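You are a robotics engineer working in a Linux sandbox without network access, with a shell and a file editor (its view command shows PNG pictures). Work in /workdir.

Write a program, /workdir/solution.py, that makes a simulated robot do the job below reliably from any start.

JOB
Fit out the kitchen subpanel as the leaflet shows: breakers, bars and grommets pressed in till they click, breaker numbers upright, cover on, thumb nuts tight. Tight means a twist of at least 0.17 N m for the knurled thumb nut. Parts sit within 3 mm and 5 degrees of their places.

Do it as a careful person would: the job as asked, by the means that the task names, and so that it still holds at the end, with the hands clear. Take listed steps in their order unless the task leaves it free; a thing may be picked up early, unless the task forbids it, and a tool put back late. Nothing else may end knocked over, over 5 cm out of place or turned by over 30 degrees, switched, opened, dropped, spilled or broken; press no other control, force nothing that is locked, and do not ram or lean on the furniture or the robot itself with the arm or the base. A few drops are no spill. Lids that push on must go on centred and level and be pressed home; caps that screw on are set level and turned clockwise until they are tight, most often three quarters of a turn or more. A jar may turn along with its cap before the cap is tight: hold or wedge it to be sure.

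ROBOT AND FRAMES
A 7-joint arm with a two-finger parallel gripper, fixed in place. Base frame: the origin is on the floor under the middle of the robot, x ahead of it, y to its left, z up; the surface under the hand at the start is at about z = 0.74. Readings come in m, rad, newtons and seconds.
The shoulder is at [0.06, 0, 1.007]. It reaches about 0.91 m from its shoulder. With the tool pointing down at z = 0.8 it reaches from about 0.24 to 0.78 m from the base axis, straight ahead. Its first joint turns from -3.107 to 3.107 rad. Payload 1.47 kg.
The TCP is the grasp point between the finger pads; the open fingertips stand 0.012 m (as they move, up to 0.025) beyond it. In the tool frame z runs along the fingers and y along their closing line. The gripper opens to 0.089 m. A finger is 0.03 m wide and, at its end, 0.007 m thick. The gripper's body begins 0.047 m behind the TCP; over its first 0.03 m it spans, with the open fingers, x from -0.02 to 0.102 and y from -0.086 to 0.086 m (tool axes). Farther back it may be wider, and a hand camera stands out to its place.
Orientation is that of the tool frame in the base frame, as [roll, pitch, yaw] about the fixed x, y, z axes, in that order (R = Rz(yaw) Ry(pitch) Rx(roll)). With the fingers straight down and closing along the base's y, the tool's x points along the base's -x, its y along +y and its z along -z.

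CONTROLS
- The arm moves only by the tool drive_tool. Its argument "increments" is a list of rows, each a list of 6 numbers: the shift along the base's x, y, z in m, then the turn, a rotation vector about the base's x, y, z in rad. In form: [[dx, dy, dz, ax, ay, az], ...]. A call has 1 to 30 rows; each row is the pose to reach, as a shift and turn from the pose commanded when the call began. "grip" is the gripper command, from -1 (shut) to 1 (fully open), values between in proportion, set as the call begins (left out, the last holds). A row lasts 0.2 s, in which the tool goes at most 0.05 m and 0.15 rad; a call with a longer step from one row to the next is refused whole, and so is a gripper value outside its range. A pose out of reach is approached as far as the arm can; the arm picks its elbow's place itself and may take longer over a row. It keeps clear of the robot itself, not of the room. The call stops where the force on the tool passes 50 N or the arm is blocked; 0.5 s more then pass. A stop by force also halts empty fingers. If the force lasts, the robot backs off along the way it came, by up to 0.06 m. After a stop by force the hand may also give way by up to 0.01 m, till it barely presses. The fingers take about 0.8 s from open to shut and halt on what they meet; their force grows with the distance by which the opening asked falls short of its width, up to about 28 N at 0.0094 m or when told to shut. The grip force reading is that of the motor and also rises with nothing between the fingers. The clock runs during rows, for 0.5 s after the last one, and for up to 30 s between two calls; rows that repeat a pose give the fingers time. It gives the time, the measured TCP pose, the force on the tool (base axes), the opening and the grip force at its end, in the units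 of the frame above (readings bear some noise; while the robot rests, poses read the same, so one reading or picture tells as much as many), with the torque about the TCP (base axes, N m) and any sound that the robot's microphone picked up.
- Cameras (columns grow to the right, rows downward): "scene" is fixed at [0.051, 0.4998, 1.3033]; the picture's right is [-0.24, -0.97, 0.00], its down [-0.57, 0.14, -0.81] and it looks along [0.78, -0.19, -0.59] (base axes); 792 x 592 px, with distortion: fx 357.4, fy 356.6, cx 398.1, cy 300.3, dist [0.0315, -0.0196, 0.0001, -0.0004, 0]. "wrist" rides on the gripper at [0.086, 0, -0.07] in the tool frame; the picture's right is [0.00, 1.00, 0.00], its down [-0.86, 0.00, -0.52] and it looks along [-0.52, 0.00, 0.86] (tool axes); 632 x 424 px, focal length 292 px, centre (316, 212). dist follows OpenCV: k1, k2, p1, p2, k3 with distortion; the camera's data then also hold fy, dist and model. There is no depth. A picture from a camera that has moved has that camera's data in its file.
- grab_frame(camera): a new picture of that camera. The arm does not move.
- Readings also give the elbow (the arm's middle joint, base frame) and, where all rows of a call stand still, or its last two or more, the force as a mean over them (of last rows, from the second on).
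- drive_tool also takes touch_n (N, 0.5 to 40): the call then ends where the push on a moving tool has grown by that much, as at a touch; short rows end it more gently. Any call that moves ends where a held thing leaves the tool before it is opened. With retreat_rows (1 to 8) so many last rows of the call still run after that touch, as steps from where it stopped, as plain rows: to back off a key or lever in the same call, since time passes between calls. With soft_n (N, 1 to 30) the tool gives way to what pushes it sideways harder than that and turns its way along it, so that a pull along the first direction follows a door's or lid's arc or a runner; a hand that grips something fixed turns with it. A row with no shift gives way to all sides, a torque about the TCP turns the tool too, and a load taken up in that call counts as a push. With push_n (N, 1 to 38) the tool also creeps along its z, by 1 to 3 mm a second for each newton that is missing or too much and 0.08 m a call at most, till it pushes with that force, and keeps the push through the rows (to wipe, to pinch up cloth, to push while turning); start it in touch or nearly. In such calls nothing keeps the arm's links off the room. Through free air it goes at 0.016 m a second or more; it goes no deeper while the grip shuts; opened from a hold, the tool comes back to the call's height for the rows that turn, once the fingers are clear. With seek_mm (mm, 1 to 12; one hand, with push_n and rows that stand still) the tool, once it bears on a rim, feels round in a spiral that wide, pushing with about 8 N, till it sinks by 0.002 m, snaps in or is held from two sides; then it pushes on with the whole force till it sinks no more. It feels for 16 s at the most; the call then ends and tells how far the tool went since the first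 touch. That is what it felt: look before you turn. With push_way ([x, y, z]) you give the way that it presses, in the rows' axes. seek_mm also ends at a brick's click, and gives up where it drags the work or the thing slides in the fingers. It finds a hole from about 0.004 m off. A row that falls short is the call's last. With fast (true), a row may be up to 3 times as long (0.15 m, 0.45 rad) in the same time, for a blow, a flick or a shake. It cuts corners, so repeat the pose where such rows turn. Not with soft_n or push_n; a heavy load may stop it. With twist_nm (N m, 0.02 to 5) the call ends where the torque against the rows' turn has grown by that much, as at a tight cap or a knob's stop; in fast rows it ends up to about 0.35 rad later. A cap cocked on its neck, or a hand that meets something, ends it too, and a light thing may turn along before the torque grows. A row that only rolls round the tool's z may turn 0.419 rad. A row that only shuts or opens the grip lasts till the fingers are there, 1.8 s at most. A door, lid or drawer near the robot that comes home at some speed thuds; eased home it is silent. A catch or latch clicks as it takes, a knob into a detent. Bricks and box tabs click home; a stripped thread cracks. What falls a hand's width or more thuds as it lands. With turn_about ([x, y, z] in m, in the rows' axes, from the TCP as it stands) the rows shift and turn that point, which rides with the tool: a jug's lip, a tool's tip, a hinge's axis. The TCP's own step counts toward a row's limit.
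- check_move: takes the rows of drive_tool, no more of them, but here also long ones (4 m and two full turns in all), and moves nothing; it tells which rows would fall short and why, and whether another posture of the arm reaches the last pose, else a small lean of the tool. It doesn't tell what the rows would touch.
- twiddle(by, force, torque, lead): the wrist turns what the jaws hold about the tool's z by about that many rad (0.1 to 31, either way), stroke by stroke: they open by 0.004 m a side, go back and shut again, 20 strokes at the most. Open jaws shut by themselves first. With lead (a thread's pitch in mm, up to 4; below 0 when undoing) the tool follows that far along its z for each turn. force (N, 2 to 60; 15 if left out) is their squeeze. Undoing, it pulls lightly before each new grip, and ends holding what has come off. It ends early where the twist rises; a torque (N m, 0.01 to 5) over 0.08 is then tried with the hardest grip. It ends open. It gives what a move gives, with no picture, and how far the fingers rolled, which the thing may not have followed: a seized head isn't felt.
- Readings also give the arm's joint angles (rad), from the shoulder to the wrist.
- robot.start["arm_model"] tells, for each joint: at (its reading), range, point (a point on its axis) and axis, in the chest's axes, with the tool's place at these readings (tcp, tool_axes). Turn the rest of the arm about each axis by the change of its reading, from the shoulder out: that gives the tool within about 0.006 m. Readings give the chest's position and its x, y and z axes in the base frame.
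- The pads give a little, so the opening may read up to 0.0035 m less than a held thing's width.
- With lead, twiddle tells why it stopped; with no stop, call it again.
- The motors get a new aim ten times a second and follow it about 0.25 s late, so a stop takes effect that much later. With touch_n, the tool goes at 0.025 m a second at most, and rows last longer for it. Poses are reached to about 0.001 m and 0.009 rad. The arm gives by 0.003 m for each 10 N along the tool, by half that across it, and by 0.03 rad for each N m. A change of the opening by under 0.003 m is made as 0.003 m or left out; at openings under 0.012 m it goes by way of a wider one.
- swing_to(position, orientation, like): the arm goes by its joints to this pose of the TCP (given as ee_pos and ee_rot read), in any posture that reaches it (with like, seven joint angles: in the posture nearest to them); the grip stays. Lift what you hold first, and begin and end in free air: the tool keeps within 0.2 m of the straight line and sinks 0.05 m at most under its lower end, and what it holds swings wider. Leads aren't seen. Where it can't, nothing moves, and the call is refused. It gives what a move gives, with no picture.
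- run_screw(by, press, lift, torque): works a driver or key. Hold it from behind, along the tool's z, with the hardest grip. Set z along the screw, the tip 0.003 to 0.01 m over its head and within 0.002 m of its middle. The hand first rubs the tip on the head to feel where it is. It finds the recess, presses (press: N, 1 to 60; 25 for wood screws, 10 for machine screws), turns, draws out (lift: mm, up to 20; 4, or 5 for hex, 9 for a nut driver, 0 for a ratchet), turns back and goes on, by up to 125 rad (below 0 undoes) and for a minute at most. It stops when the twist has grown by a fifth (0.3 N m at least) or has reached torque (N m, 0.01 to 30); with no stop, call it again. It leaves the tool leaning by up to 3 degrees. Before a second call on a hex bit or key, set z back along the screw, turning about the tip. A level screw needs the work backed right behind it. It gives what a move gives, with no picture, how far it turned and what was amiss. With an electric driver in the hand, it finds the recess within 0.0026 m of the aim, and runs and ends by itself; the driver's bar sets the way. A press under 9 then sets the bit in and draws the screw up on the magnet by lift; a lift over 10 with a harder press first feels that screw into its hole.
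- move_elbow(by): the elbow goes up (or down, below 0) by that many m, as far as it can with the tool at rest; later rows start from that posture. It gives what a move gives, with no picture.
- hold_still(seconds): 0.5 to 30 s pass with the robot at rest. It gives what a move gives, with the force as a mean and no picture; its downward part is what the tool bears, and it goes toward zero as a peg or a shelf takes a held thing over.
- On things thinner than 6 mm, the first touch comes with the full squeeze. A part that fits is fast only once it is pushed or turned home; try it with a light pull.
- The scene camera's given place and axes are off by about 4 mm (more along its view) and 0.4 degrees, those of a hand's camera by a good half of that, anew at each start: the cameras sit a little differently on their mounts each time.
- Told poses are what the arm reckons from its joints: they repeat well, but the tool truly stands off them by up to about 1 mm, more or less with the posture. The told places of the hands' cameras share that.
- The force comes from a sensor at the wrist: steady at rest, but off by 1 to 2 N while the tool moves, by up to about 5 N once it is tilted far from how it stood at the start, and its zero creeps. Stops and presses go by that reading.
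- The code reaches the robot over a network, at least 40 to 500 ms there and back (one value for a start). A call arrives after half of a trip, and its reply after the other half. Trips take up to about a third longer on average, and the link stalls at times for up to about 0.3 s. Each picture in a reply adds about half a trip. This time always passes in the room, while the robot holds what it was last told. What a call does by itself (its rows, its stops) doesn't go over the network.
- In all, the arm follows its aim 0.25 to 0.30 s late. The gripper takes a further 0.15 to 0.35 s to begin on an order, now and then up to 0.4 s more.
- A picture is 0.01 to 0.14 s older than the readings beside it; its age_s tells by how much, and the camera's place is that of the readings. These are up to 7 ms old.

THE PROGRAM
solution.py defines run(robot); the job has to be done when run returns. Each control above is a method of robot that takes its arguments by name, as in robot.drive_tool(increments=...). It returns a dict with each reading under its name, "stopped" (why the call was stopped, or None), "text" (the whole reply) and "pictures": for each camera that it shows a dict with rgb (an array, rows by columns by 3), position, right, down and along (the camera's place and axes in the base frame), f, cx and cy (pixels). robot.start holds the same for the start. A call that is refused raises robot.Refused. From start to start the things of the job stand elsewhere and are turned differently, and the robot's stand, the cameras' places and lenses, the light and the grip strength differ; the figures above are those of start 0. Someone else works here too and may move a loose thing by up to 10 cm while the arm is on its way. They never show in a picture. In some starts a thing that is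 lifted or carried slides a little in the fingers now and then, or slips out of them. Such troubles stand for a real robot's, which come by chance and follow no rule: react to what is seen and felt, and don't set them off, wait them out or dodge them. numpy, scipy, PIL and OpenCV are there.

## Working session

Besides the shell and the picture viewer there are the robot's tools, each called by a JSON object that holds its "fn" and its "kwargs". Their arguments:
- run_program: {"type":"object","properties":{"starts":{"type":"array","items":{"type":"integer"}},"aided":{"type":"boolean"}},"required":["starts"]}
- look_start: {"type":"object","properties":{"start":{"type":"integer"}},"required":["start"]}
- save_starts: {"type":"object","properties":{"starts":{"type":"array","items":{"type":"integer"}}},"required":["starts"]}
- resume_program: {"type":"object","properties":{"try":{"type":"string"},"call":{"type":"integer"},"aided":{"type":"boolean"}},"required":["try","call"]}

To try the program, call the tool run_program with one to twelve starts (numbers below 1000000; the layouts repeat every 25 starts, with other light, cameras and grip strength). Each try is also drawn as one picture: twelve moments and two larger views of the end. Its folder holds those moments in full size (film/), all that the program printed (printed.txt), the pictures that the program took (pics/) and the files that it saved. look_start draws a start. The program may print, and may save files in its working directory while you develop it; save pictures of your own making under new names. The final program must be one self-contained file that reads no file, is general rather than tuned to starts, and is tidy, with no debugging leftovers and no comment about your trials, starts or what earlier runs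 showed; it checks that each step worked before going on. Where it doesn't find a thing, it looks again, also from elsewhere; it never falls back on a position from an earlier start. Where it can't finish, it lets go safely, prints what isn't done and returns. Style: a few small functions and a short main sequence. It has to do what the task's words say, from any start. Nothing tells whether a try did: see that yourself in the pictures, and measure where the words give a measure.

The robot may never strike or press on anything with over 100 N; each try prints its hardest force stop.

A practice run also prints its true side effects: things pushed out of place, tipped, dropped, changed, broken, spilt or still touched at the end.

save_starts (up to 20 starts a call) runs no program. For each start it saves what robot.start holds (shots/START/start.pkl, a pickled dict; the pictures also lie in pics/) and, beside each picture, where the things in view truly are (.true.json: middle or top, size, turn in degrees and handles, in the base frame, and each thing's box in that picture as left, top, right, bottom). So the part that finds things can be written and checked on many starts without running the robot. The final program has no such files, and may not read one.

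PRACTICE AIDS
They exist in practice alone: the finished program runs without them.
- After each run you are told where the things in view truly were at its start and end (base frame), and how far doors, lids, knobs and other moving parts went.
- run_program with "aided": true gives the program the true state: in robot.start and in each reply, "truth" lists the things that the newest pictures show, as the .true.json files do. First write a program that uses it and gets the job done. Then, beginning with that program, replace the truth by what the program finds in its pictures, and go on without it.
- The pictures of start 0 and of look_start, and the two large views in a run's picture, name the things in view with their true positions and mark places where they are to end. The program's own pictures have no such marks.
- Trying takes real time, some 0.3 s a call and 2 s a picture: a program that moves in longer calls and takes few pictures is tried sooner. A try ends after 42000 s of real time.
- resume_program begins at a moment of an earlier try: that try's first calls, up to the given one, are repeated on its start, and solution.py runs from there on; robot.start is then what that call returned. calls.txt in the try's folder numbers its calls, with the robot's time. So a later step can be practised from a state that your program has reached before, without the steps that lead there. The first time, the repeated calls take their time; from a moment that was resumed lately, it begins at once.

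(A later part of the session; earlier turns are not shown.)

```bash
cd /workdir && cat p3_arm.py p4_bench.py p5_plan.py p6_job.py
```

```text
# ---------------------------------------------------------------- moving

def clearance(shape, frames, others):
    """The gap, up to 30 mm, between each of the others and the shape at each of the frames."""
    gaps = np.full((len(others), len(frames)), 30 * MM)
    for row, (other, frame) in zip(gaps, others):
        local = inverse(frame) @ frames
        apart = apply(local, shape.centres)[:, :, None] - other.centres
        outside = norm(np.maximum(np.abs(apart) - other.halves, 0))
        n, a, b = np.nonzero(outside < norm(shape.halves)[:, None] + 30 * MM)
        own = np.swapaxes(local[n, :3, :3], 1, 2)
        crossed = np.cross(own[:, :, None], np.eye(3) + 1e-6).reshape(-1, 9, 3)
        axes = np.hstack([own, own * 0 + np.eye(3), crossed / norm(crossed)[..., None]])
        gap = (np.abs(axes @ apart[n, a, b, :, None]) - np.abs(axes) @ other.halves[b, :, None]
               - np.abs(axes @ local[n, :3, :3]) @ shape.halves[a, :, None])
        np.minimum.at(row, n, gap.max((1, 2)))
    return gaps


class Arm:
    """The robot's kinematics and controls. `tool`, `joints` and `opening` are its newest readings."""

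    def __init__(self, robot):
        self.robot, model = robot, robot.start["arm_model"]
        self.note(robot.start)
        self.zero, self.home = np.array(model["at"]), self.tool
        self.limits = np.array(model["range"]) + [0.2, -0.2]
        self.points = np.add(model["point"], robot.start["chest position"])
        self.axes = model["axis"] / norm(model["axis"])[:, None]
        self.twists = np.zeros((7, 4, 4))
        self.twists[:, :3, :3] = np.cross(np.eye(3), self.axes[:, None])
        self.twists[:, :3, 3] = np.cross(self.points, self.axes)

    def note(self, reply):
        self.tool = pose(reply["ee_pos"], Rotation.from_euler("xyz", reply["ee_rot"]).as_matrix())
        self.joints, self.opening = np.array(reply["joint angles"]), reply["width"]
        return reply

    def chain(self, joints):
        """Tool poses, and the joints' places and axes, for rows of joint angles."""
        turns = (joints - self.zero)[..., None, None]
        links = np.eye(4) + np.sin(turns) * self.twists + (1 - np.cos(turns)) * (self.twists @ self.twists)
        for j in range(1, 7):
            links[:, j] = links[:, j - 1] @ links[:, j]
        axes = (links[..., :3, :3] @ self.axes[..., None])[..., 0]
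        return links[:, 6] @ self.home, apply(links, self.points[:, None])[:, :, 0], axes

    def solve(self, goals, joints=None):
        """Joint angles, with the elbow up, for tool poses, and which of the poses they reach."""
        if joints is None:
            azimuth = np.arctan2(*(goals[:, :3, 3] - self.points[0]).T[1::-1])
            roll = (azimuth - np.arctan2(-goals[:, 0, 1], goals[:, 1, 1])) % (2 * np.pi) - np.pi
            joints = np.c_[azimuth, np.tile([0.1, 0, 1.4, 0, 1.3], (len(goals), 1)), roll]
        for step in range(40):
            tools, points, axes = self.chain(joints)
            turns = Rotation.from_matrix(goals[:, :3, :3] @ np.swapaxes(tools[:, :3, :3], 1, 2)).as_rotvec()
            errors = np.c_[goals[:, :3, 3] - tools[:, :3, 3], 0.3 * turns]
            rates = np.dstack([np.cross(axes, tools[:, None, :3, 3] - points), 0.3 * axes])
            pull = -0.3 * joints * (np.arange(7) == 2) * (step < 30)
            wanted = np.linalg.solve(np.swapaxes(rates, 1, 2) @ rates + 4e-4 * np.eye(6),
                                     (errors - (pull[:, None] @ rates)[:, 0])[..., None])
            change = pull + (rates @ wanted)[..., 0]
            change /= np.maximum(np.abs(change).max(1, keepdims=True) / 0.3, 1)
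            joints = np.clip(joints + change, *self.limits.T)
        return joints, (norm(errors) < 0.3 * MM) & (joints[:, 3] > 0.35)

    def gaps(self, joints, carried, others):
        """Clearance of the forearm and of the (shape, pose in the tool's frame) pairs it carries."""
        tools, points, _ = self.chain(joints)
        links = np.tile(np.eye(4), (4, len(joints), 1, 1))
        links[..., :3, 3] = np.linspace(points[:, 5], points[:, 3], 4)
        forearm = clearance(LINK, links.reshape(-1, 4, 4), others).reshape(len(others), 4, -1).min(1)
        return np.min([forearm] + [clearance(shape, tools @ seat, others) for shape, seat in carried], 0)

    def route(self, goal, carried, others):
        """Joint angles by way of which the arm reaches the goal and keeps clear."""
        ends = np.array([self.joints, goal])
        needed = np.minimum(20 * MM, self.gaps(ends, carried, others).min(1, keepdims=True) - 3 * MM)
        random = np.random.default_rng(0)
        for spread in (0, 0.1, 0.15, 0.2, 0.3, 0.4, 0.5, 0.6):
            count = 25 if spread else 1
            detours = spread * (random.normal(size=(count, 1, 7)) * [0.4, 0.6, 0, 1, 0.5, 1, 0.5] - np.eye(7)[1])
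            shares = np.sort(random.uniform(0, 1, (count, 2, 1)), 1) * bool(spread)
            vias = np.clip(self.joints + shares * (goal - self.joints) + detours, *self.limits.T)
            paths = np.hstack([np.tile(ends[0], (count, 1, 1)), vias, np.tile(ends[1], (count, 1, 1))])
            along = np.linspace(paths[:, :-1], paths[:, 1:], 16 if spread else 40, axis=2)
            gaps = self.gaps(along.reshape(-1, 7), carried, others)
            clear = (gaps >= needed).all(0).reshape(count, -1).all(1)
            if clear.any():
                lengths = np.abs(np.diff(paths, axis=1)).max(2).sum(1)
                return paths[np.argmin(lengths + 99 * ~clear), 1 if spread else 3:]
        raise Trouble("no clear way for the arm")

    def swing(self, joints):
        """Goes straight through joint space, in pieces that are short enough to be followed."""
        pieces = int(np.abs(joints - self.joints)[:6].max() / 1.3) + 1
        vias = np.linspace(self.joints, joints, pieces + 1)[1:]
        for via, tool in zip(vias, self.chain(vias)[0]):
            euler = Rotation.from_matrix(tool[:3, :3]).as_euler("xyz")
            try:
                reply = self.robot.swing_to(position=tool[:3, 3].tolist(), orientation=euler.tolist(), like=via.tolist())
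            except self.robot.Refused as refusal:
                raise Trouble(f"swing refused: {refusal}") from None
            if self.note(reply)["stopped"]:
                raise Trouble(f"swing stopped: {reply['stopped']}")

    def rows(self, rows, **options):
        return self.note(self.robot.drive_tool(increments=np.array(rows, float).tolist(), **options))

    def drive(self, goal, **options):
        """Goes straight to a pose near by."""
        change = offset(self.tool, goal)
        count = int(max(norm(change[:3]) / 0.025, norm(change[3:]) / 0.12)) + 1
        return self.rows(np.linspace(0, change, count + 1)[1:31], **options)

    def lower(self, goal, force, slowly=0.0):
        """Goes down to the goal, the last stretch slowly, or to a touch. Gives the height that is left."""
        change = offset(self.tool, goal)
        length = max(norm(change[:3]), slowly + MM)
        fast = np.linspace(0, length - slowly, int((length - slowly) / 0.04) + 2)[1:]
        slow = np.linspace(length - slowly, length, min(round(slowly / MM), 24) + 1)[1:]
        self.rows(np.outer(np.r_[fast, slow] / length, change), touch_n=force)
        return self.tool[2, 3] - goal[2, 3]

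    def rise(self, height, **options):
        return self.drive(moved(self.tool, Z * height), **options)

    def jaws(self, opening):
        return self.rows(np.zeros((1, 6)), grip=grip_value(opening))


def grip_value(opening):
    return float(np.clip(2 * opening / WIDEST - 1, -1, 1))


# ---------------------------------------------------------------- knowing where things are

CAMERA = pose((0.086, 0, -0.07), Rotation.from_euler("zy", (np.pi / 2, -0.545)).as_matrix())
SURVEY = ((-0.3, -0.02), (-0.33, 0.2), (0.3, -0.02), (0.33, 0.2))
SEEN, SURE = 0.5, 0.66


def pointing_down(heading, tilt):
    """Tool axes with the camera facing the heading; a tilt of 0.545 makes it look straight down."""
    return pose(turn=Z * heading) @ pose(turn=Y * (np.pi + tilt))


class Bench:
    """The arm, what is known of the things round it, and the part in its hand."""

    def __init__(self, robot):
        self.robot, self.arm, self.parts = robot, Arm(robot), parts_in_order()
        self.panel = self.leaflet = self.tint = self.held = self.grip = None
        self.mount = np.eye(4)

    def things(self, but=None):
        """(shape, pose) of all that has been seen."""
        known = [(PANEL, self.panel), (LEAFLET, self.leaflet)]
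        known += [(part.shape, part.frame) for part in self.parts if part not in (but, self.held)]
        return [(shape, frame) for shape, frame in known if frame is not None]

    def obstacles(self, but=None):
        zones = [NEIGHBOURS] + [BEHIND_PANEL] * (self.leaflet is None)
        return self.things(but) + [(zone, self.panel) for zone in zones]

    def carried(self):
        """(shape, pose in the tool's frame) of the hand and of what it holds."""
        load = [(self.held.shape, inverse(self.grip))] if self.held else []
        return [(hand_shape(self.arm.opening), np.eye(4))] + load

    def travel(self, joints):
        for via in self.arm.route(joints, self.carried(), self.obstacles() + [(LOW_LAYER, self.panel)]):
            self.arm.swing(via)

    def on_table(self, x, y, z=0.0):
        return apply(self.panel, np.array([[x, y, z]]))[0]

    def under(self, point):
        return np.r_[point[:2], self.panel[2, 3]]

    def snap(self):
        picture = self.robot.grab_frame(camera="wrist")["pictures"]["wrist"]
        return View(picture, self.mount, (hand_shape(self.arm.opening), self.arm.tool), self.tint)

    def look(self, point, distance, tilt=0.545, heading=None):
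        """A picture of the point, from as near to the wanted side as the arm gets."""
        front = np.arctan2(self.panel[1, 0], self.panel[0, 0])
        options = grid(np.arange(16) * np.pi / 8, [-0.25, 0, 0.25, 0.545, 0.8, 1.05], distance * np.array([1, 1.25]))
        tools = np.array([pointing_down(front + yaw, lean) for yaw, lean, _ in options])
        cameras = tools @ CAMERA
        tools[:, :3, 3] = point - options[:, 2:] * cameras[:, :3, 2] - cameras[:, :3, 3]
        joints, good = self.arm.solve(tools)
        good &= self.arm.gaps(joints, self.carried(), self.obstacles() + [(LOW_LAYER, self.panel)]).min(0) > 18 * MM
        if not good.any():
            raise Trouble("no place to look from")
        cost = np.abs(joints - self.arm.joints).max(1) + 5 * np.abs(options[:, 1] - tilt) + 4 * options[:, 2] / distance
        if heading is not None:
            cost += 10 * np.abs(np.sin((options[:, 0] - heading) / 2))
        self.travel(joints[np.argmin(cost + 99 * ~good)])
        return self.snap()

    def find_panel(self):
        """Finds the panel from afar, makes sure of it from above and gives that view."""
        views = [View(picture, self.mount) for picture in self.robot.start["pictures"].values()]
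        guesses = [glimpse_panel(view) for view in views]
        for azimuth in (0, 0.8, -0.8, 0):
            guesses.sort(key=lambda item: item[0])
            self.panel = guesses.pop()[1]
            view = self.look(self.on_table(0, 0.02), 0.37, heading=-np.pi / 2)
            frames = [moved(self.panel, turn=Z * yaw) for yaw in np.radians(np.arange(-9, 10, 3))]
            score, panel = best_of(confirm(view, PANEL, frame, (), 5 * MM, 0.03)
                                   for _, frame in match(view, PANEL, frames, 0.06, ())[:3])
            if score > SEEN:
                self.panel, self.tint = panel, tones(view.rgb)[1][1:]
                return view
            other = self.look(np.array([0.5 * np.cos(azimuth), 0.5 * np.sin(azimuth), TABLE]), 0.45)
            guesses += [glimpse_panel(view), glimpse_panel(other)]
        raise Trouble("the panel was not found")

    def find_leaflet(self, view):
        frames = [self.panel @ pose(0.19 * Y, Z * yaw) @ pose(turn=-0.35 * X) for yaw in np.radians(np.arange(-16, 17, 2))]
        score, frame = best_of(confirm(view, LEAFLET, frame, self.things(), 6 * MM, 0.02)
                               for _, frame in match(view, LEAFLET, frames, 0.1, self.things())[:3])
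        self.leaflet = frame if score > 0.3 else None

    def survey(self, views=()):
        return [*views] + [self.look(self.on_table(*place), 0.37) for place in SURVEY]

    def get_bearings(self):
        """Finds the panel, the leaflet and the parts, and how the camera sits on the hand."""
        self.arm.jaws(0)
        views = [self.find_panel()]
        self.find_leaflet(views[0])
        views += [self.look(self.on_table(0, 0, 0.03), 0.22, 0, heading) for heading in (np.pi, 0)]
        views = self.survey(views)
        self.panel, self.mount = calibrate(views, self.panel)
        for view in views:
            view.mount(self.mount)
        for part in sorted(self.parts, key=lambda part: (part.shape.key == GREY, -part.shape.size)):
            self.search(part, views[:1] + views[3:])

    def search(self, part, views):
        """Looks for the part in the views, among what no other thing accounts for."""
        others, shape = self.things(part), part.shape
        lift = 12 * MM * Z * (shape is COVER)
        seeds = [(strength, place, view) for view in views
                 for strength, place in blobs(view, shape, self.panel, others)]
        found = []
        for _, place, view in sorted(seeds, key=lambda seed: -seed[0])[:10]:
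            found.append(recognise(view, shape, place + lift, 0.4 * shape.size, others))
            if found[-1][0] > SURE:
                break
        score, frame = best_of(found)
        part.frame = frame if score > SEEN else None
        return part.frame is not None


# ---------------------------------------------------------------- choosing grips and places

HOVER, SLACK = 0.08, 13 * MM
LEANS = np.radians([0, 15, -15, 30, -30, 42, -42])
TURNING_LEANS = np.radians([27, 35, 45, 55, 63])


@dataclass
class Move:
    """A grip (the tool's pose in the part's frame), and the joint angles over it and over the goal."""
    grip: np.ndarray
    width: float
    cost: float
    start: np.ndarray
    goal: np.ndarray = None
    end: np.ndarray = None
    final: bool = False


def upward(frame):
    """The frame's axis that points up."""
    k = np.abs(frame[2, :3]).argmax()
    return np.eye(3)[k] * np.sign(frame[2, k])


def grip_poses(tips, closing, back, width):
    """The tool's poses, with its camera on either side, when `back` points from the tips to the wrist."""
    return [pose(tips + back * reach_of_tips(width), np.column_stack([np.cross(back, y), y, -back]))
            for y in (closing, -closing)]


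def headroom(shape, grips, width, up):
    """How far the hand's body stays over the surface that the shape rests on."""
    return (apply(grips, hand_shape(width).corners[8:].reshape(-1, 3)) @ up).min(1) - (shape.bounds @ up).min()


def grips_on(block, closing, up, target, width):
    """Grips on a block, with their costs, that lean towards the target or else to either side."""
    turning = up @ target == 0
    across = target if turning else np.cross(closing, up)
    for lean, aside in grid(TURNING_LEANS, [0]) if turning else grid(LEANS, [0, 7 * MM, -7 * MM]):
        back = np.cos(lean) * up + np.sin(lean) * across
        tips = block.mean(0) - 10 * MM * back + aside * across
        for floor in (up, target):
            lowest = tips @ floor - 15 * MM * abs(np.cross(closing, back) @ floor)
            tips = tips + floor * max(0, (block @ floor).min() + 2.5 * MM - lowest)
        if turning or abs((tips - block.mean(0)) @ across) < 10 * MM:
            for grip in grip_poses(tips, closing, back, width):
                yield grip, 0.0 if turning else abs(lean) + 40 * abs(aside)


def grips_for(part, up, target):
    """(width, grips, costs) for taking the part from one axis up to another, or the same one.
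    A small part may be taken askew, since the pads turn it their way."""
    skews = np.radians([0, 15, -15, 30, -30, 45] if part.shape.size < 0.05 and up @ target else [0])
    for (rank, block), axis, skew in itertools.product(enumerate(part.handles), np.eye(3), skews):
        closing = Rotation.from_rotvec(up * skew).apply(axis)
        width = (block[1] - block[0]) @ (axis if part.shape is NUT else np.abs(closing))
        if axis @ up or axis @ target or width > 0.078:
            continue
        grips, costs = map(np.array, zip(*grips_on(block, closing, up, target, width)))
        room = np.minimum(*(headroom(part.shape, grips, width, side) for side in (up, target)))
        fits = clearance(hand_shape(width + MM), grips, [(part.shape, np.eye(4))])[0] > 0.4 * MM
        keep = (fits | (part.shape is NUT)) & (room > 8 * MM)
        if keep.any():
            costs += 0.3 * rank + 0.02 / room + 2 * abs(skew) * (part.shape is not NUT)
            yield width, grips[keep], costs[keep]


def next_up(up):
    """The axis to turn upward next, on the way to standing upright."""
    return Y if up[2] < 0 else Z


def onward_grips(part, up):
    """The grips that fit an upright part, or turn any other one."""
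    if up[2] > 0:
        grips = np.array(grip_poses(part.tips, Y, Z, part.width))
        return [(part.width, part.shape.twins @ grips[0] if part.shape is NUT else grips, 0)]
    return list(grips_for(part, up, next_up(up)))


def rate(bench, tools, width, others, margin):
    """For tool poses: their cost (infinite if out of reach or not clear) and the joint angles over them."""
    hand = hand_shape(min(width + SLACK, WIDEST))
    raised = pose(HOVER * Z) @ tools
    gaps = np.min([clearance(shape, pose(height * Z) @ tools, others).min(0) for shape, height in
                   ((hand_shape(width), 0), (hand, 0), (hand, 0.02), (hand, 0.045), (hand, HOVER))], 0)
    costs, joints = np.full(len(tools), np.inf), np.zeros((len(tools), 7))
    free = np.flatnonzero(gaps > margin)
    if len(free):
        low, reached = bench.arm.solve(tools[free])
        joints[free], also = bench.arm.solve(raised[free], low)
        good = reached & also & (np.abs(joints[free] - low).max(1) < 0.6)
        good &= bench.arm.gaps(low, [], others + [(LOW_LAYER, bench.panel)]).min(0) > 10 * MM
        strain = np.maximum(0.35 - np.minimum(low - bench.arm.limits[:, 0], bench.arm.limits[:, 1] - low), 0).sum(1)
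        strain += 3 * np.maximum(0.7 - low[:, 3], 0) + 0.4 * np.abs(low[:, 4])
        costs[free] = np.where(good, strain + 0.012 / (gaps[free] + MM), np.inf)
    return costs, joints


def pickings(bench, grips, frame, others, margin):
    """The ways to take the part at the frame by one of the grips, the best first."""
    moves = []
    for width, poses, extra in grips:
        costs, joints = rate(bench, frame @ poses, width, others, margin)
        costs += extra + 0.15 * np.abs(joints - bench.arm.joints).max(1)
        moves += [Move(grip, width, cost, start) for grip, cost, start in zip(poses, costs, joints) if cost < np.inf]
    return sorted(moves, key=lambda move: move.cost)


def free_spots(bench, others):
    """A few places on the bench that are roomy and within easy reach."""
    xs = np.r_[np.arange(-0.5, -0.43, 0.02), np.arange(-0.3, 0.43, 0.02)]
    places = apply(bench.panel, grid(xs, np.arange(-0.09, 0.25, 0.02), [0]))
    room = np.full(len(places), 0.1)
    for shape, frame in others:
        apart = np.abs(apply(inverse(frame), places + 10 * MM * Z)[:, None] - shape.centres) - shape.halves
        room = np.minimum(room, norm(np.maximum(apart, 0)).min(1))
    distance = norm((places - bench.arm.points[0])[:, :2])
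    merit, spots = room - 0.3 * np.maximum(np.abs(distance - 0.5) - 0.08, 0), []
    for _ in range(6):
        spots.append(places[merit.argmax()])
        merit[norm(places - spots[-1]) < 0.06] = -1
    return spots


def find_spot(bench, part, move, up, margin):
    """Gives the move a goal on the bench, with that axis up, from which the part can be taken on."""
    others = bench.obstacles(part)
    goals = np.array([part.shape.resting(up, place, yaw) for place in free_spots(bench, others)
                      for yaw in np.arange(12) * np.pi / 6])
    costs, joints = rate(bench, goals @ move.grip, move.width, others, margin)
    costs[clearance(part.shape, goals, others).min(0) < 2 * margin] = np.inf
    costs += 0.15 * np.abs(joints - move.start).max(1) + norm(goals[:, :3, 3] - part.middle)
    best = np.argsort(costs)[:min(16, np.isfinite(costs).sum())]
    onward = np.full(len(best), np.inf)
    for width, grips, extra in onward_grips(part, up) if len(best) else ():
        later = rate(bench, (goals[best, None] @ grips).reshape(-1, 4, 4), width, others, margin)[0]
        onward = np.minimum(onward, (later.reshape(len(best), -1) + extra).min(1))
    if np.isfinite(onward).any():
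        k = best[np.argmin(costs[best] + onward)]
        move.goal, move.end = goals[k], joints[k]
        return move


def find_seat(bench, part, move):
    """Gives the move its goal in the panel."""
    goals = bench.panel @ part.seat @ part.shape.twins
    tools = goals @ move.grip
    joints, good = bench.arm.solve(pose(HOVER * Z) @ tools)
    costs = np.abs(joints[:, 6]) + 0.1 * np.abs(joints - move.start).max(1) + 99 * ~good
    if good.any():
        move.goal, move.end, move.final = goals[costs.argmin()], joints[costs.argmin()], True
        return move


def plan(bench, part):
    """The next move: into the panel, or upright, or else to where one of those can be done."""
    up, others = upward(part.frame), bench.obstacles(part)
    for margin in (6 * MM, 3 * MM, 1 * MM):
        for move in pickings(bench, onward_grips(part, up), part.frame, others, margin)[:4]:
            if find_seat(bench, part, move) if up[2] > 0 else find_spot(bench, part, move, next_up(up), 8 * MM):
                return move
        for move in pickings(bench, grips_for(part, up, up), part.frame, others, margin)[:4]:
            if find_spot(bench, part, move, up, 8 * MM):
                return move


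# ---------------------------------------------------------------- handling parts

def sight(bench, part):
    """Fixes the part's pose from close by."""
    view, others = bench.snap(), bench.things(part)
    score, frame = confirm(view, part.shape, part.frame, others)
    fresh = recognise(view, part.shape, bench.under(part.middle) + 12 * MM * Z * (part.shape is COVER), 0.015, others)
    score, part.frame = best_of([(score + 0.03, frame), fresh])
    if score < SEEN:
        part.frame = None
        raise Trouble("it is not where it was")


def approach(bench, part):
    """Brings the hand over the part, and gives the move to make from there."""
    move = plan(bench, part)
    for _ in range(2):
        bench.travel(move.start)
        bench.arm.jaws(WIDEST)
        sight(bench, part)
        move = plan(bench, part)
        if np.abs(move.start - bench.arm.joints).max() < 0.2:
            return move
    bench.travel(move.start)
    return move


def pick(bench, part, move):
    arm, tool = bench.arm, part.frame @ move.grip
    arm.drive(moved(tool, HOVER * Z), grip=grip_value(move.width + SLACK))
    if arm.lower(tool, 6) > 3 * MM:
        raise Trouble("something is in the way of the fingers")
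    arm.jaws(0)
    if not 0.6 * move.width - 2 * MM < arm.opening < move.width + 5 * MM:
        raise Trouble("the grip missed")
    bench.held, bench.grip = part, inverse(part.frame) @ arm.tool
    arm.rise(HOVER + 0.01)


def gauge(bench, view):
    """Fixes how the part sits in the fingers."""
    tool, shape = bench.arm.tool, bench.held.shape
    axes = np.kron(np.eye(2), tool[:3, :3])
    score, frame = fit(view, shape, tool @ inverse(bench.grip), axes * [2 * MM, 0.7 * MM, MM, 0.005, 0.03, 0.01])
    bench.grip = inverse(frame) @ tool
    return score


def let_go(bench, width):
    arm, part = bench.arm, bench.held
    part.frame, bench.held = arm.tool @ inverse(bench.grip), None
    arm.jaws(width + SLACK)
    arm.rise(HOVER)


def set_down(bench, part, move):
    bench.travel(move.end)
    view = bench.snap()
    bench.arm.lower(moved(move.goal @ move.grip, -4 * MM * Z), 3, 9 * MM)
    let_go(bench, move.width)
    part.frame = move.goal


def insert(bench, part, move):
    arm = bench.arm
    bench.travel(move.end)
    view = bench.snap()
    gauge(bench, view)
    others = bench.things() + [(part.shape, arm.tool @ inverse(bench.grip))]
    _, panel = fit(view, PANEL, bench.panel, np.diag([MM, MM, 0.5 * MM, 0.001, 0.001, 0.003]), others[1:])
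    dlog('panel off', (offset(bench.panel, panel) * 1e3).round(1), 'grip off', (offset(move.grip, bench.grip) * 1e3).round(1))
    seat = panel @ inverse(bench.panel) @ move.goal @ bench.grip
    above = moved(seat, (part.entry + 4 * MM) * Z)
    dlog('left', arm.lower(above, 4))
    arm.drive(above)
    dlog('err', (offset(above, arm.tool) * 1e3).round(1))
    bench.snap()
    dlog('left', arm.lower(moved(seat, -2 * MM * Z), 4, part.entry + 5 * MM) - 2 * MM)
    if part.shape is NUT:
        arm.rows(np.zeros((3, 6)), push_n=5, seek_mm=3)
        dlog('err', (offset(seat, arm.tool) * 1e3).round(1))
        for _ in range(2):
            arm.note(bench.robot.twiddle(by=12.0, force=20, torque=0.22, lead=1.0))
            dlog('err', (offset(seat, arm.tool) * 1e3).round(1))
    else:
        arm.rows(np.zeros((3, 6)), push_n=10 if part.shape is COVER else 38, seek_mm=3)
        dlog('err', (offset(seat, arm.tool) * 1e3).round(1))
    bench.snap()
    let_go(bench, move.width)
    part.frame, part.fitted = move.goal, True
    bench.snap()


def install(bench, part):
    for _ in range(5):
        try:
            if part.frame is None and not bench.search(part, bench.survey()):
                raise Trouble("it was not found")
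            move = approach(bench, part)
            dlog('MOVE', part.name, round(move.width * 1e3), round(move.cost, 1), move.final)
            pick(bench, part, move)
            if move.final:
                return insert(bench, part, move)
            set_down(bench, part, move)
        except Trouble as trouble:
            print(f"{part.name}: {trouble}")
            dlog('TROUBLE', trouble)
            bench.held = None
            bench.arm.jaws(bench.arm.opening + SLACK)
            bench.arm.rise(0.04)
```

```bash
cd /workdir && cat dev.py x_job.py lib.py lg.py sv.py ts.py tp.py; ls runs; ls runs/011*
```

```text
# ---- DEV ONLY
import pickle, time as _time
KN={'stopped','text','clock','ee_pos','ee_rot','force','moment','width','finger_force','joint angles','elbow',"joints allow a turn about the tool's z of",'chest position','chest axes','truth','pictures','taken'}
LOG=[]; LINES=[]
def dlog(*a):
    LINES.append(' '.join(str(x) for x in a))
class Spy:
    def __init__(s,r): s.r=r; s.start=r.start; s.Refused=r.Refused; s.n=0; s.last=r.start
    def __getattr__(s,name):
        def call(**k):
            s.n+=1
            a={x:(np.round(np.array(y[-1])*1e3,1).tolist(),len(y)) if x=='increments' else np.round(y,2).tolist() if x=='like' else y for x,y in k.items() if x not in('orientation','position')}
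            try: R=getattr(s.r,name)(**k)
            except s.Refused as e: dlog(s.n,name,a,'REFUSED',e); raise
            if name=='grab_frame':
                dlog(s.n,'pic'); LOG.append(('pic',s.n,{x:y for x,y in R['pictures'][k['camera']].items() if x!='rgb'},{x:s.last[x] for x in('ee_pos','ee_rot','width')},R.get('truth')))
            else:
                s.last=R; ex=[l for l in R['text'].split('\n') if l.split(':')[0] not in KN and l.strip()]
                dq=round(float(np.abs(np.array(R['joint angles'])-k['like']).max()),2) if 'like' in k else ''
                dlog(s.n,name,a,'t',R['clock'],R['ee_pos'],'F',R['force'],'M',R['moment'],'w',R['width'],R['finger_force'],dq,R['stopped'] or '',ex or '')
            return R
        return call
def _trace(cls,name,show):
    f=cls[name] if isinstance(cls,dict) else getattr(cls,name)
    def g(*a,**k):
        t=_time.process_time(); r=f(*a,**k); x=show(a,r)
        if x: dlog(f'   [{name} {_time.process_time()-t:.1f}s]',x)
        return r
    cls.__setitem__(name,g) if isinstance(cls,dict) else setattr(cls,name,g)
def _fr(f): return None if f is None else ((f[:3,3]*1e3).round(1).tolist(),Rotation.from_matrix(f[:3,:3]).as_euler('zxy',degrees=True).round(1).tolist())
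_trace(Bench,'search',lambda a,r:(a[1].name,_fr(None if a[1].frame is None else inverse(a[0].panel)@a[1].frame)))
_trace(globals(),'calibrate',lambda a,r:(_fr(r[0]),(offset(np.eye(4),r[1])*1e3).round(2).tolist()))
_trace(globals(),'recognise',lambda a,r:f'{r[0]:.2f}' if r[0]>.4 else '')
_trace(Arm,'route',lambda a,r:'detour' if len(r)>1 else '')
def _finish():
    open('log.txt','w').write('\n'.join(LINES)+'\n'); pickle.dump(LOG,open('log.pkl','wb'))
_trace(globals(),'sight',lambda a,r:(a[1].name,_fr(inverse(a[0].panel)@a[1].frame)))
_trace(globals(),'gauge',lambda a,r:f'{r:.2f}')
def run(robot):
    b=Bench(Spy(robot))
    try:
        b.get_bearings()
        LOG.append(('state',b.panel,b.mount,b.leaflet,[p.frame for p in b.parts]))
        for p in b.parts:
            install(b,p); _finish()
        print([p.name for p in b.parts if not p.fitted])
    finally:
        _finish()
import pickle,glob,time,sys,json,os
exec(''.join(open(f).read() for f in sorted(glob.glob('p[1-9]_*.py'))))
class Fake:
    class Refused(Exception): pass
    def __init__(s,st): s.start=st
def start_of(s): return pickle.load(open(f'shots/{s%25}/start.pkl','rb'))
def truth(s):
    T={}
    for f in glob.glob(f'shots/{s%25}/pics/*.true.json'):
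        J=json.load(open(f))
        for t in (J if isinstance(J,list) else J['things']): T[t['name'],tuple(t['centre'])]=t
    return list(T.values())
def toolpose(r): return pose(r['ee_pos'],Rotation.from_euler('xyz',r['ee_rot']).as_matrix())
def run_views(d,mount=np.eye(4),only=None):
    L=pickle.load(open(d+'/log.pkl','rb')); F=sorted(glob.glob(d+'/pics/*_wrist.png'))[1:]; V={}
    P=[l for l in L if l[0]=='pic']
    tint=tones(np.float32(cv2.imread(F[0])[:,:,::-1]))[1][1:]
    for l,f in zip(P,F[-len(P):] if len(F)>len(P) else F):
        if only is not None and l[1] not in only: continue
        p=dict(l[2]); p['rgb']=cv2.imread(f)[:,:,::-1]; V[l[1]]=View(p,mount,(hand_shape(l[3]['width']),toolpose(l[3])),tint)
    return V,L
def bgr(v,k=1,g=.8): return cv2.resize(np.uint8(255*(v.rgb/255)**g)[:,:,::-1],None,fx=k,fy=k,interpolation=cv2.INTER_CUBIC)
def draw(im,v,shape,frame,others=(),k=1,col=(0,255,0)):
    for p in visible_edges(v,shape,frame,others)[1]: cv2.circle(im,tuple(np.int32(((p+.5)*k-.5)*8)),4,col,-1,shift=3)
def sheet(o,n=10,f='v/a.png'):
    o=o+[o[0]*0]*(-len(o)%n); cv2.imwrite(f,np.vstack([np.hstack(o[i:i+n]) for i in range(0,len(o),n)]))
def crop(v,sh,fr,txt,c,size=190,oth=(),dr=True):
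    px=v.project(np.array(c)); r=int(sh.size*.62*v.focal/((c-v.eye)@v.camera[:3,2]))+3; k=size/(2*r)
    M=np.array([[k,0,size/2-k*px[0]],[0,k,size/2-k*px[1]]]); im=cv2.warpAffine(bgr(v,g=.7),M,(size,size),flags=cv2.INTER_CUBIC)
    if fr is not None and dr:
        for p in visible_edges(v,sh,fr,oth)[1]: cv2.circle(im,tuple(np.int32((M@np.r_[p,1])*8)),5,(0,255,0),-1,shift=3)
    cv2.putText(im,txt,(2,12),0,.42,(0,0,0),3);cv2.putText(im,txt,(2,12),0,.42,(255,255,255),1); return im
def key(p): return {'left':p.name.split()[1] if ' ' in p.name else '','right':p.name.split()[-1 if 'red' not in p.name else 1] if ' ' in p.name else ''}.get(p.name.split()[0],p.name.split()[0]).replace('nut','thumb').replace('cover','panel cover')
import sys,re,glob
d=glob.glob('runs/'+sys.argv[1])[0]; a,b=int(sys.argv[2]),int(sys.argv[3]); brief=len(sys.argv)>4; n=0
for l in open(d+'/log.txt'):
    m=re.match(r'(\d+) ',l)
    if m: n=int(m.group(1))
    if not a<=n<=b or '[recognise' in l or '[route' in l: continue
    if brief and m and not re.search('stopped in|REFUSED|sound|click|thud|twiddle',l): continue
    l=re.sub(r"'increments': |'like': \[[^]]*\]|drive_tool |\['mean force: [^']*'\]|'mean force: [^']*',? ?",'',l.rstrip())
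    l=l.replace('([0.0, 0.0, 0.0, 0.0, 0.0, 0.0], 1)','').replace('the force on the tool changed by as much as was asked','TOUCH').replace('; the commanded pose is now the measured one','')
    l=re.sub(r"(\d\.\d{4})\d+",r"\1",l); l=re.sub(r"; the commanded pose (now lies|is)[^\[]*",' ',l); l=l.replace(', ',',').replace('swing_to {}','sw')
    l=re.sub(r'\["stopped in row \d+: TOUCH $','',l); l=re.sub(r",?'stopped in row[^']*'",'',l)
    if brief: l=re.sub(r' M \[[^]]*\]','',l)
    print(l[:420])
from lib import *
o=[]
for a in sys.argv[1:]:
    d,i=a.split(':'); ids=[int(k) for k in i.split(',')]; V,L=run_views(glob.glob(f'runs/{d}')[0],only=ids)
    for k in ids:
        im=bgr(V[k],g=.7); cv2.putText(im,str(k),(5,20),0,.6,(0,255,0),2); o.append(im)
sheet(o,3)
from lib import *
S=pickle.load(open('v/states.pkl','rb')) if os.path.exists('v/states.pkl') else {}
for d in sys.argv[1:]:
    s=int(d.split('start')[1]); V,L=run_views(d); _,panel,mount,leaf,frames=[l for l in L if l[0]=='state'][0]; T=truth(s)
    b=Bench(Fake(start_of(s))); b.panel,b.mount=panel,mount; vs=list(V.values())[:7]
    for v in vs: v.mount(mount)
    t=time.time(); b.find_leaflet(vs[0])
    sc={}; allsc={}
    import lib; _r=lib.recognise
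    for p in sorted(b.parts,key=lambda p:(p.shape.key==GREY,-p.shape.size)):
        got=[]
        def recognise(*a,**k):
            r=_r(*a,**k); got.append(r[0]); return r
        lib.recognise=recognise; b.search(p,vs[:1]+vs[3:]); sc[p.name]=max(got,default=0); allsc[p.name]=got
    lib.recognise=_r; o=[]
    for p in b.parts:
        c=[np.array(x['centre']) for x in T if key(p) in x['name']]
        e='MISS' if p.frame is None else f'{min([norm(p.middle-x) for x in c],default=np.nan)*1e3:.0f}'
        o.append(f"{p.name[:2]}{p.name.split()[-1][:3]}:{sc[p.name]:.2f}/{e}")
    lf=[x for x in T if 'subpanel leaf' in x['name']]
    le='' if not lf or b.leaflet is None else (np.round((b.leaflet[:2,3]+.0965*b.leaflet[:2,1]/norm(b.leaflet[:2,1])-lf[0]['centre'][:2])*1e3),round(np.degrees(np.arctan2(b.leaflet[1,0],b.leaflet[0,0]))-lf[0]['yaw']))
    print(s,f'{time.time()-t:.0f}s',round(panel[2,3],4),*o,le)
    S[s%25]=(panel,b.leaflet,[p.frame for p in b.parts])
pickle.dump(S,open('v/states.pkl','wb'))
from lib import *
S=pickle.load(open('v/states.pkl','rb'))
for s in map(int,sys.argv[1:]):
    panel,leaf,fr=S[s]; b=Bench(Fake(start_of(s))); b.panel,b.leaflet=panel,leaf
    for p,f in zip(b.parts,fr): p.frame=f
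    o=[]; t0=time.time(); n=0
    for p in b.parts:
        if p.frame is None: continue
        txt=p.name[:2]+p.name.split()[-1][:2]+':'
        for k in range(4):
            m=plan(b,p); n+=1
            if m is None: txt+='FAIL'; p.frame=b.panel@p.seat; break
            T=p.frame@m.grip; lean=np.degrees(np.arccos(np.clip(-T[2,2],-1,1)))*np.sign(T[2,0]+1e-6)
            g=inverse(b.panel)@m.goal
            txt+=f"[{m.width*1e3:.0f} {lean:.0f} c{m.cost:.1f}"+('' if m.final else f" {g[0,3]:.2f},{g[1,3]:.2f}")+']'
            p.frame=m.goal
            if m.final: break
        o.append(txt)
    print(s,f'{time.time()-t0:.0f}s',n,' '.join(o))
003_start0
004_start0
005_start2
006_start0
007_start0
008_start1
008_start10
008_start3
008_start6
009_start0
009_start4
010_start0
010_start1
010_start11
010_start12
010_start13
010_start14
010_start2
010_start4
010_start5
010_start7
010_start8
010_start9
011_start1
calls.txt
film
film.png
log.pkl
log.txt
pics
printed.txt
solution.py
```

View /workdir/start0/pics/000_scene.png

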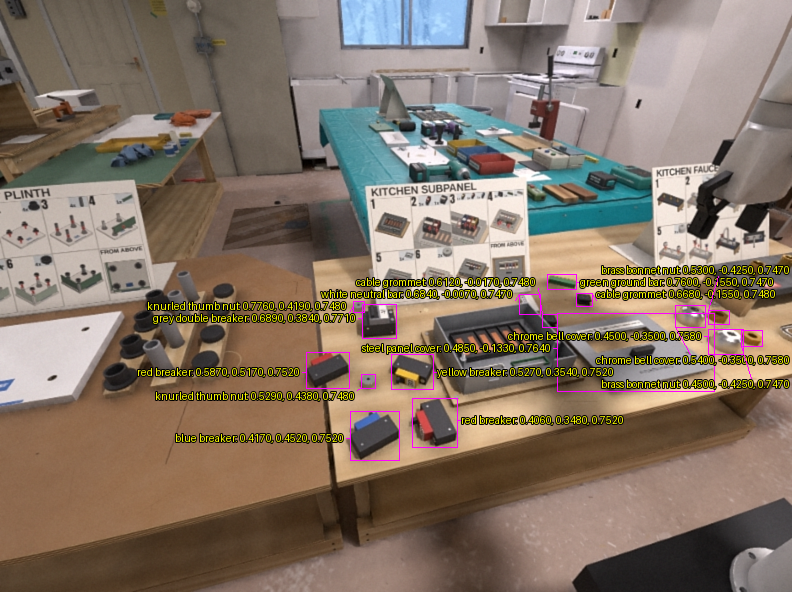

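```bash
cd /workdir && python3 lg.py 011* 15 75 | cut -c1-260
```

```text
15 pic
   [calibrate 0.9s] (([341.9,350.9,740.5],[-45.0,0.0,-0.1]),[-0.62,-0.78,0.87,3.92,-0.65,0.82])
   [search 1.2s] ('left red breaker',([-185.2,-30.6,11.9],[179.6,-78.6,90.5]))
   [search 0.4s] ('blue breaker',([-205.3,228.8,11.8],[0.1,-29.6,-90.0]))
   [search 2.7s] ('right red breaker',([-40.4,137.6,-0.1],[-81.3,-0.1,0.1]))
   [search 3.0s] ('yellow breaker',([-252.7,-116.4,11.8],[179.9,14.7,90.0]))
   [search 1.2s] ('green bar',([176.4,84.9,6.9],[-89.9,5.2,-89.9]))
   [search 0.8s] ('cover',([345.1,-40.5,12.1],[-3.6,-0.1,0.0]))
   [search 0.5s] ('grey breaker',([-353.7,39.9,-0.2],[-109.3,-0.1,0.1]))
   [search 2.1s] ('white bar',None)
   [search 0.8s] ('left grommet',([366.8,206.4,8.2],[-89.8,67.1,-89.7]))
   [search 4.0s] ('right grommet',([80.7,124.4,8.2],[-89.9,8.2,-89.9]))
   [search 0.5s] ('left nut',([-193.1,156.0,0.0],[45.0,-0.1,0.1]))
   [search 0.5s] ('right nut',([-326.7,-77.9,0.0],[45.0,-0.1,0.1]))
16 sw t 43.5 [0.5846,0.4757,1.1714] F [0.6,0.3,0.0] M [-0.06,0.1,0.03] w 0.0 20.7 0.03
17 sw t 44.8 [0.334,0.653,1.1122] F [0.7,0.4,-0.5] M [-0.05,0.08,0.02] w 0.0 20.4 0.02
18 sw t 46.0 [0.1204,0.6278,0.8828] F [-0.3,-0.6,-0.3] M [0.05,-0.02,0.0] w 0.0 20.4 0.02
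19 {,'grip': 1.0} t 48.6 [0.1205,0.6295,0.8849] F [0.0,0.2,-0.2] M [-0.03,-0.01,0.0] w 0.0888 0.1   
20 pic
   [sight 0.3s] ('grey breaker',([-353.5,39.8,-0.8],[-109.3,-0.1,0.1]))
MOVE grey breaker 45 0.4 True
21 {([-0.3,-0.5,-1.1,0.8,3.0,-0.0],1),'grip': 0.3033} t 50.4 [0.12,0.6286,0.884] F [0.1,0.2,-0.1] M [-0.03,0.01,0.0] w 0.0581 0.0
22 {([0.2,0.4,-80.2,0.8,3.0,-0.0],3),'touch_n': 6} t 54.2 [0.1194,0.6291,0.8031] F [0.0,0.1,0.0] M [-0.01,-0.01,0.0] w 0.0581 0.2
23 {,'grip': -1.0} t 56.1 [0.1199,0.6289,0.8034] F [0.4,0.0,0.2] M [0.01,0.04,-0.01] w 0.0449 27.9   
24 {([0.0,0.0,90.0,0.0,0.0,0.0],4)} t 57.5 [0.1204,0.6286,0.8932] F [0.1,0.0,-2.5] M [0.01,0.01,0.0] w 0.0449 27.4
25 sw t 61.1 [0.3205,0.4079,0.9071] F [-0.2,0.1,-2.2] M [-0.02,-0.02,0.0] w 0.0449 27.9 0.06
26 pic
   [gauge 0.0s] 0.62
panel off [ 0.1  0.1 -0.5  0.6  0.5  0.5] grip off [ 1.2  0.1  0.1 -7.  10.   1.7]
27 {([0.4,-0.6,-68.5,1.9,11.9,4.1],2),'touch_n': 4} t 64.7 [0.3202,0.4065,0.8377] F [0.2,0.2,-1.9] M [-0.03,0.02,0.01] w 0.0449 27.9
left -0.0008
28 {([0.7,0.8,0.9,-0.8,4.6,-4.9],1)} t 65.6 [0.3211,0.408,0.8395] F [0.2,0.1,-2.0] M [-0.01,0.01,0.01] w 0.0449 28.1
err [ 0.2  0.7  0.9  4.3  4.5 -3.1]
29 pic
30 {([-0.2,-0.7,-14.9,-4.3,-4.5,3.1],14),'touch_n': 4} t 69.4 [0.3209,0.4076,0.827] F [-0.1,-0.1,-2.0] M [-0.01,-0.03,0.0] w 0.0449 28.0  stopped in row 14: TOUCH 
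left 0.0004
31 {([0.0,0.0,0.0,0.0,0.0,0.0],3),'push_n': 38,'seek_mm': 3} t 78.6 [0.3209,0.4069,0.8252] F [0.0,-0.6,0.2] M [-0.09,0.05,-0.05] w 0.0449 28.2  stopped in row 3: it sank and bears again,or is held from two sides ['the tool went since the first touch: [-0.0003,
err [-0.  -0.4 -1.4 15.   5.1 -0.2]
32 pic
33 {,'grip': 0.3033} t 80.2 [0.3213,0.4071,0.8246] F [-0.2,0.1,0.1] M [-0.01,-0.03,0.0] w 0.0576 0.0   
34 {([0.0,0.0,80.0,0.0,0.0,0.0],4)} t 81.6 [0.3209,0.4075,0.9049] F [0.0,0.0,-0.2] M [0.0,0.0,0.0] w 0.0576 0.0
35 pic
36 sw t 83.3 [0.2068,0.4811,0.8447] F [-0.3,-0.1,0.1] M [0.03,-0.03,0.01] w 0.0576 0.0 0.01
37 {,'grip': 1.0} t 84.5 [0.2076,0.4806,0.8448] F [0.1,0.0,0.1] M [0.01,0.0,0.0] w 0.0883 0.0   
38 pic
   [sight 0.4s] ('left red breaker',([-184.8,-31.2,11.3],[179.6,-78.4,90.5]))
MOVE left red breaker 53 1.1 False
39 {([-0.3,-0.2,-0.5,-1.0,1.1,-3.1],1),'grip': 0.4876} t 86.7 [0.2076,0.4806,0.8447] F [0.0,0.1,-0.1] M [-0.01,0.0,0.0] w 0.0665 0.1
40 {([-0.3,-0.2,-80.4,-1.0,1.1,-3.1],3),'touch_n': 6} t 90.6 [0.2067,0.4809,0.7638] F [0.2,0.1,0.0] M [-0.01,0.02,0.01] w 0.0665 0.0
41 {,'grip': -1.0} t 92.3 [0.2067,0.4808,0.7641] F [0.2,0.2,0.1] M [-0.04,0.01,0.01] w 0.0533 28.1   
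42 {([0.0,0.0,90.0,0.0,0.0,0.0],4)} t 93.7 [0.2067,0.4805,0.854] F [-0.3,-0.2,-1.3] M [0.04,-0.06,0.0] w 0.0533 27.0
43 sw t 95.0 [0.1845,0.5132,0.8452] F [-0.1,0.2,-1.1] M [-0.02,-0.01,0.01] w 0.0533 27.6 0.03
44 pic
45 {([0.3,0.3,-84.2,-5.1,-1.7,-1.0],11),'touch_n': 3} t 100.5 [0.1851,0.5143,0.7644] F [-0.1,-0.5,0.6] M [0.05,0.02,0.01] w 0.0533 27.2  stopped in row 11: TOUCH 
46 {,'grip': 0.4876} t 101.8 [0.1851,0.5143,0.7644] F [0.0,0.0,0.1] M [0.0,-0.01,0.01] w 0.0665 0.1   
47 {([0.0,0.0,80.0,0.0,0.0,0.0],4)} t 103.2 [0.1851,0.5139,0.8442] F [-0.1,-0.1,0.0] M [0.02,-0.03,0.01] w 0.0665 0.0
48 sw t 105.2 [0.2164,0.5824,0.9011] F [-0.2,-0.2,0.0] M [0.03,-0.04,0.0] w 0.0665 0.2 0.03
49 sw t 106.0 [0.2166,0.5826,0.9017] F [-0.2,-0.1,0.1] M [0.01,-0.04,0.01] w 0.0665 0.1 0.03
50 sw t 107.6 [0.2106,0.5427,0.8515] F [-0.6,0.0,0.2] M [0.04,-0.1,0.0] w 0.0665 0.1 0.0
51 {,'grip': 1.0} t 108.8 [0.2105,0.5419,0.8504] F [-0.6,0.0,0.2] M [0.04,-0.1,0.01] w 0.0888 0.1   
52 pic
   [sight 0.7s] ('left red breaker',([-212.0,-19.4,11.5],[0.4,-75.3,-90.4]))
MOVE left red breaker 45 1.6 False
53 {([0.4,0.9,-0.5,-1.2,-1.0,-4.8],1),'grip': 0.3033} t 111.1 [0.2111,0.5431,0.8505] F [-0.5,-0.1,0.0] M [0.04,-0.09,0.0] w 0.0581 0.1
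54 {([-0.2,-0.3,-80.6,-1.2,-1.0,-4.8],3),'touch_n': 6} t 115.1 [0.2106,0.5433,0.7689] F [-0.3,-0.4,-0.1] M [0.07,-0.06,-0.02] w 0.0581 0.2
55 {,'grip': -1.0} t 116.7 [0.2101,0.5431,0.7696] F [-0.4,-0.3,0.1] M [0.07,-0.08,-0.01] w 0.0 22.3   
TROUBLE the grip missed
56 {,'grip': -0.7078} t 117.9 [0.2102,0.5431,0.7696] F [-0.3,-0.4,0.2] M [0.09,-0.07,-0.01] w 0.0127 0.1   
57 {([0.0,0.0,40.0,0.0,0.0,0.0],2)} t 119.1 [0.2107,0.5429,0.8092] F [-0.4,-0.2,0.0] M [0.05,-0.08,0.0] w 0.0127 0.0
58 sw t 120.1 [0.2113,0.5423,0.8504] F [-0.3,-0.3,0.2] M [0.07,-0.07,-0.01] w 0.0127 0.0 0.01
59 {,'grip': 1.0} t 121.9 [0.2112,0.5427,0.8501] F [-0.1,-0.1,-0.1] M [0.02,-0.04,-0.02] w 0.0883 0.0   
60 pic
TROUBLE it is not where it was
61 {,'grip': 1.0} t 123.5 [0.2112,0.5427,0.8501] F [-0.2,-0.1,-0.3] M [0.02,-0.04,-0.01] w 0.0883 0.1   
62 {([0.0,0.0,40.0,0.0,0.0,0.0],2)} t 124.5 [0.2111,0.5426,0.8901] F [-0.4,-0.4,-0.2] M [0.08,-0.07,-0.01] w 0.0883 0.2
63 sw t 126.8 [0.089,0.5226,1.006] F [0.5,0.5,-0.1] M [-0.08,0.08,0.02] w 0.0883 0.0 0.1
64 pic
65 sw t 129.4 [0.2235,0.699,1.0061] F [0.4,0.2,0.0] M [-0.05,0.08,0.03] w 0.0883 0.1 0.06
66 pic
67 sw t 132.2 [0.5139,0.1524,1.0061] F [0.3,-0.8,-0.3] M [0.1,0.05,0.04] w 0.0883 0.1 0.08
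68 pic
69 sw t 134.8 [0.682,0.2732,1.0069] F [0.2,-0.3,0.0] M [0.04,0.06,0.03] w 0.0883 0.1 0.02
70 pic
   [search 0.4s] ('left red breaker',([-269.0,59.5,11.9],[0.5,-79.7,-90.4]))
71 sw t 137.0 [0.6247,0.3888,1.1004] F [0.6,0.0,-0.1] M [0.0,0.1,0.03] w 0.0883 0.0 0.01
72 sw t 139.1 [0.386,0.5857,1.0056] F [0.1,0.2,-0.2] M [-0.04,0.02,0.01] w 0.0883 0.1 0.01
73 sw t 140.2 [0.2055,0.597,0.839] F [-0.9,0.1,-0.1] M [-0.02,-0.09,0.01] w 0.0883 0.1 0.01
74 {,'grip': 1.0} t 141.9 [0.2048,0.5986,0.8399] F [0.0,0.0,0.1] M [0.01,-0.02,0.0] w 0.0883 0.1   
75 pic
   [sight 0.3s] ('left red breaker',([-268.2,59.0,11.3],[0.5,-79.6,-90.4]))
MOVE left red breaker 75 0.7 False
```

```bash
cd /workdir && cat runs/011*/printed.txt | head -30; grep -n "twiddle" runs/011*/log.txt | cut -c1-900; grep -n "snap\|thud" runs/011*/log.txt | cut -c1-700
```

```text
left red breaker: the grip missed
left red breaker: it is not where it was
yellow breaker: swing refused: it found no way there; nothing moved
yellow breaker: it is not where it was
yellow breaker: swing refused: it found no way there; nothing moved
yellow breaker: it is not where it was
yellow breaker: swing refused: it found no way there; nothing moved
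white bar: it was not found
white bar: it was not found
white bar: it was not found
white bar: it was not found
white bar: it was not found
green bar: it is not where it was
green bar: it is not where it was
green bar: it is not where it was
green bar: it is not where it was
right grommet: it is not where it was
right grommet: it is not where it was
right grommet: something is in the way of the fingers
right grommet: it is not where it was
['left red breaker', 'yellow breaker', 'white bar', 'green bar', 'right grommet']
686:482 twiddle {'by': 12.0, 'force': 20, 'torque': 0.22, 'lead': 1.0} t 878.1 [0.2424, 0.3893, 0.8534] F [0.2, -0.1, 0.0] M [0.03, 0.01, 0.01] w 0.0384 0.1   ['mean force: [0.18, -0.15, 0.03]', 'fingers rolled: 12.008', 'strokes: 5']
688:483 twiddle {'by': 12.0, 'force': 20, 'torque': 0.22, 'lead': 1.0} t 927.8 [0.2442, 0.3871, 0.8575] F [0.3, -0.1, 0.1] M [0.02, 0.01, 0.01] w 0.0384 0.1   ['mean force: [0.39, -0.17, 0.2]', 'fingers rolled: 12.008', 'strokes: 5']
717:502 twiddle {'by': 12.0, 'force': 20, 'torque': 0.22, 'lead': 1.0} t 1010.3 [0.3854, 0.2391, 0.8528] F [0.4, -0.3, 0.1] M [0.07, 0.04, 0.0] w 0.0403 0.1   ['mean force: [0.35, -0.31, 0.06]', 'fingers rolled: 12.008', 'strokes: 5']
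719:503 twiddle {'by': 12.0, 'force': 20, 'torque': 0.22, 'lead': 1.0} t 1061.3 [0.3844, 0.2382, 0.8569] F [0.4, -0.4, 0.1] M [0.08, 0.04, 0.0] w 0.0391 0.1   ['mean force: [0.5, -0.24, 0.72]', 'fingers rolled: 12.008', 'strokes: 5']
75:31 drive_tool {'increments': ([0.0, 0.0, 0.0, 0.0, 0.0, 0.0], 3), 'push_n': 38, 'seek_mm': 3} t 78.6 [0.3209, 0.4069, 0.8252] F [0.0, -0.6, 0.2] M [-0.09, 0.05, -0.05] w 0.0449 28.2  stopped in row 3: it sank and bears again, or is held from two sides; the commanded pose is now the measured one ['mean force: [-0.77, -1.45, 6.86]', 'the tool went since the first touch: [-0.0003, -0.001, -0.0015]', 'heard: snap', 'stopped in row 3: it sank and bears again, or is held from two sides; the commanded pose is now the measured one']
229:146 drive_tool {'increments': ([0.0, 0.0, 0.0, 0.0, 0.0, 0.0], 3), 'push_n': 38, 'seek_mm': 3} t 285.3 [0.37, 0.3586, 0.8253] F [0.4, -1.0, 0.7] M [0.04, -0.05, -0.02] w 0.0449 28.1  stopped in row 3: it sank and bears again, or is held from two sides; the commanded pose is now the measured one ['mean force: [0.85, -2.75, 7.58]', 'the tool went since the first touch: [0.0001, 0.0007, -0.0018]', 'heard: snap', 'stopped in row 3: it sank and bears again, or is held from two sides; the commanded pose is now the measured one']
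293:192 drive_tool {'increments': ([0.0, 0.0, 0.0, 0.0, 0.0, 0.0], 1), 'grip': 0.9797752808988764} t 376.2 [-0.0889, 0.5233, 0.936] F [-0.1, -0.1, -0.1] M [0.02, -0.04, 0.02] w 0.0883 0.0   ['mean force: [-0.09, -0.17, -0.28]', 'heard: thud']
328:218 drive_tool {'increments': ([0.0, 0.0, 0.0, 0.0, 0.0, 0.0], 1), 'grip': 0.9797752808988764} t 411.4 [-0.0944, 0.6046, 0.9006] F [0.2, -0.4, 0.0] M [0.08, 0.02, 0.01] w 0.0883 0.1   ['mean force: [0.2, -0.44, -0.39]', 'heard: thud']
365:245 drive_tool {'increments': ([0.0, 0.0, 0.0, 0.0, 0.0, 0.0], 1), 'grip': 0.30561797752808983} t 450.3 [-0.0772, 0.6657, 0.9814] F [0.1, -0.2, -0.1] M [0.02, -0.01, 0.01] w 0.0583 0.0   ['mean force: [-0.02, -0.06, -0.44]', 'heard: thud']
555:391 drive_tool {'increments': ([0.0, 0.0, 0.0, 0.0, 0.0, 0.0], 3), 'push_n': 38, 'seek_mm': 3} t 677.8 [0.2401, 0.3273, 0.8133] F [0.3, -0.4, 0.2] M [0.07, 0.0, 0.01] w 0.0168 28.0  stopped in row 3: it sank and bears again, or is held from two sides; the commanded pose is now the measured one ['mean force: [-1.55, -3.58, 13.66]', 'the tool went since the first touch: [-0.0005, -0.0003, -0.001]', 'heard: snap', 'stopped in row 3: it sank and bears again, or is held from two sides; the commanded pose is now the measured one']
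```

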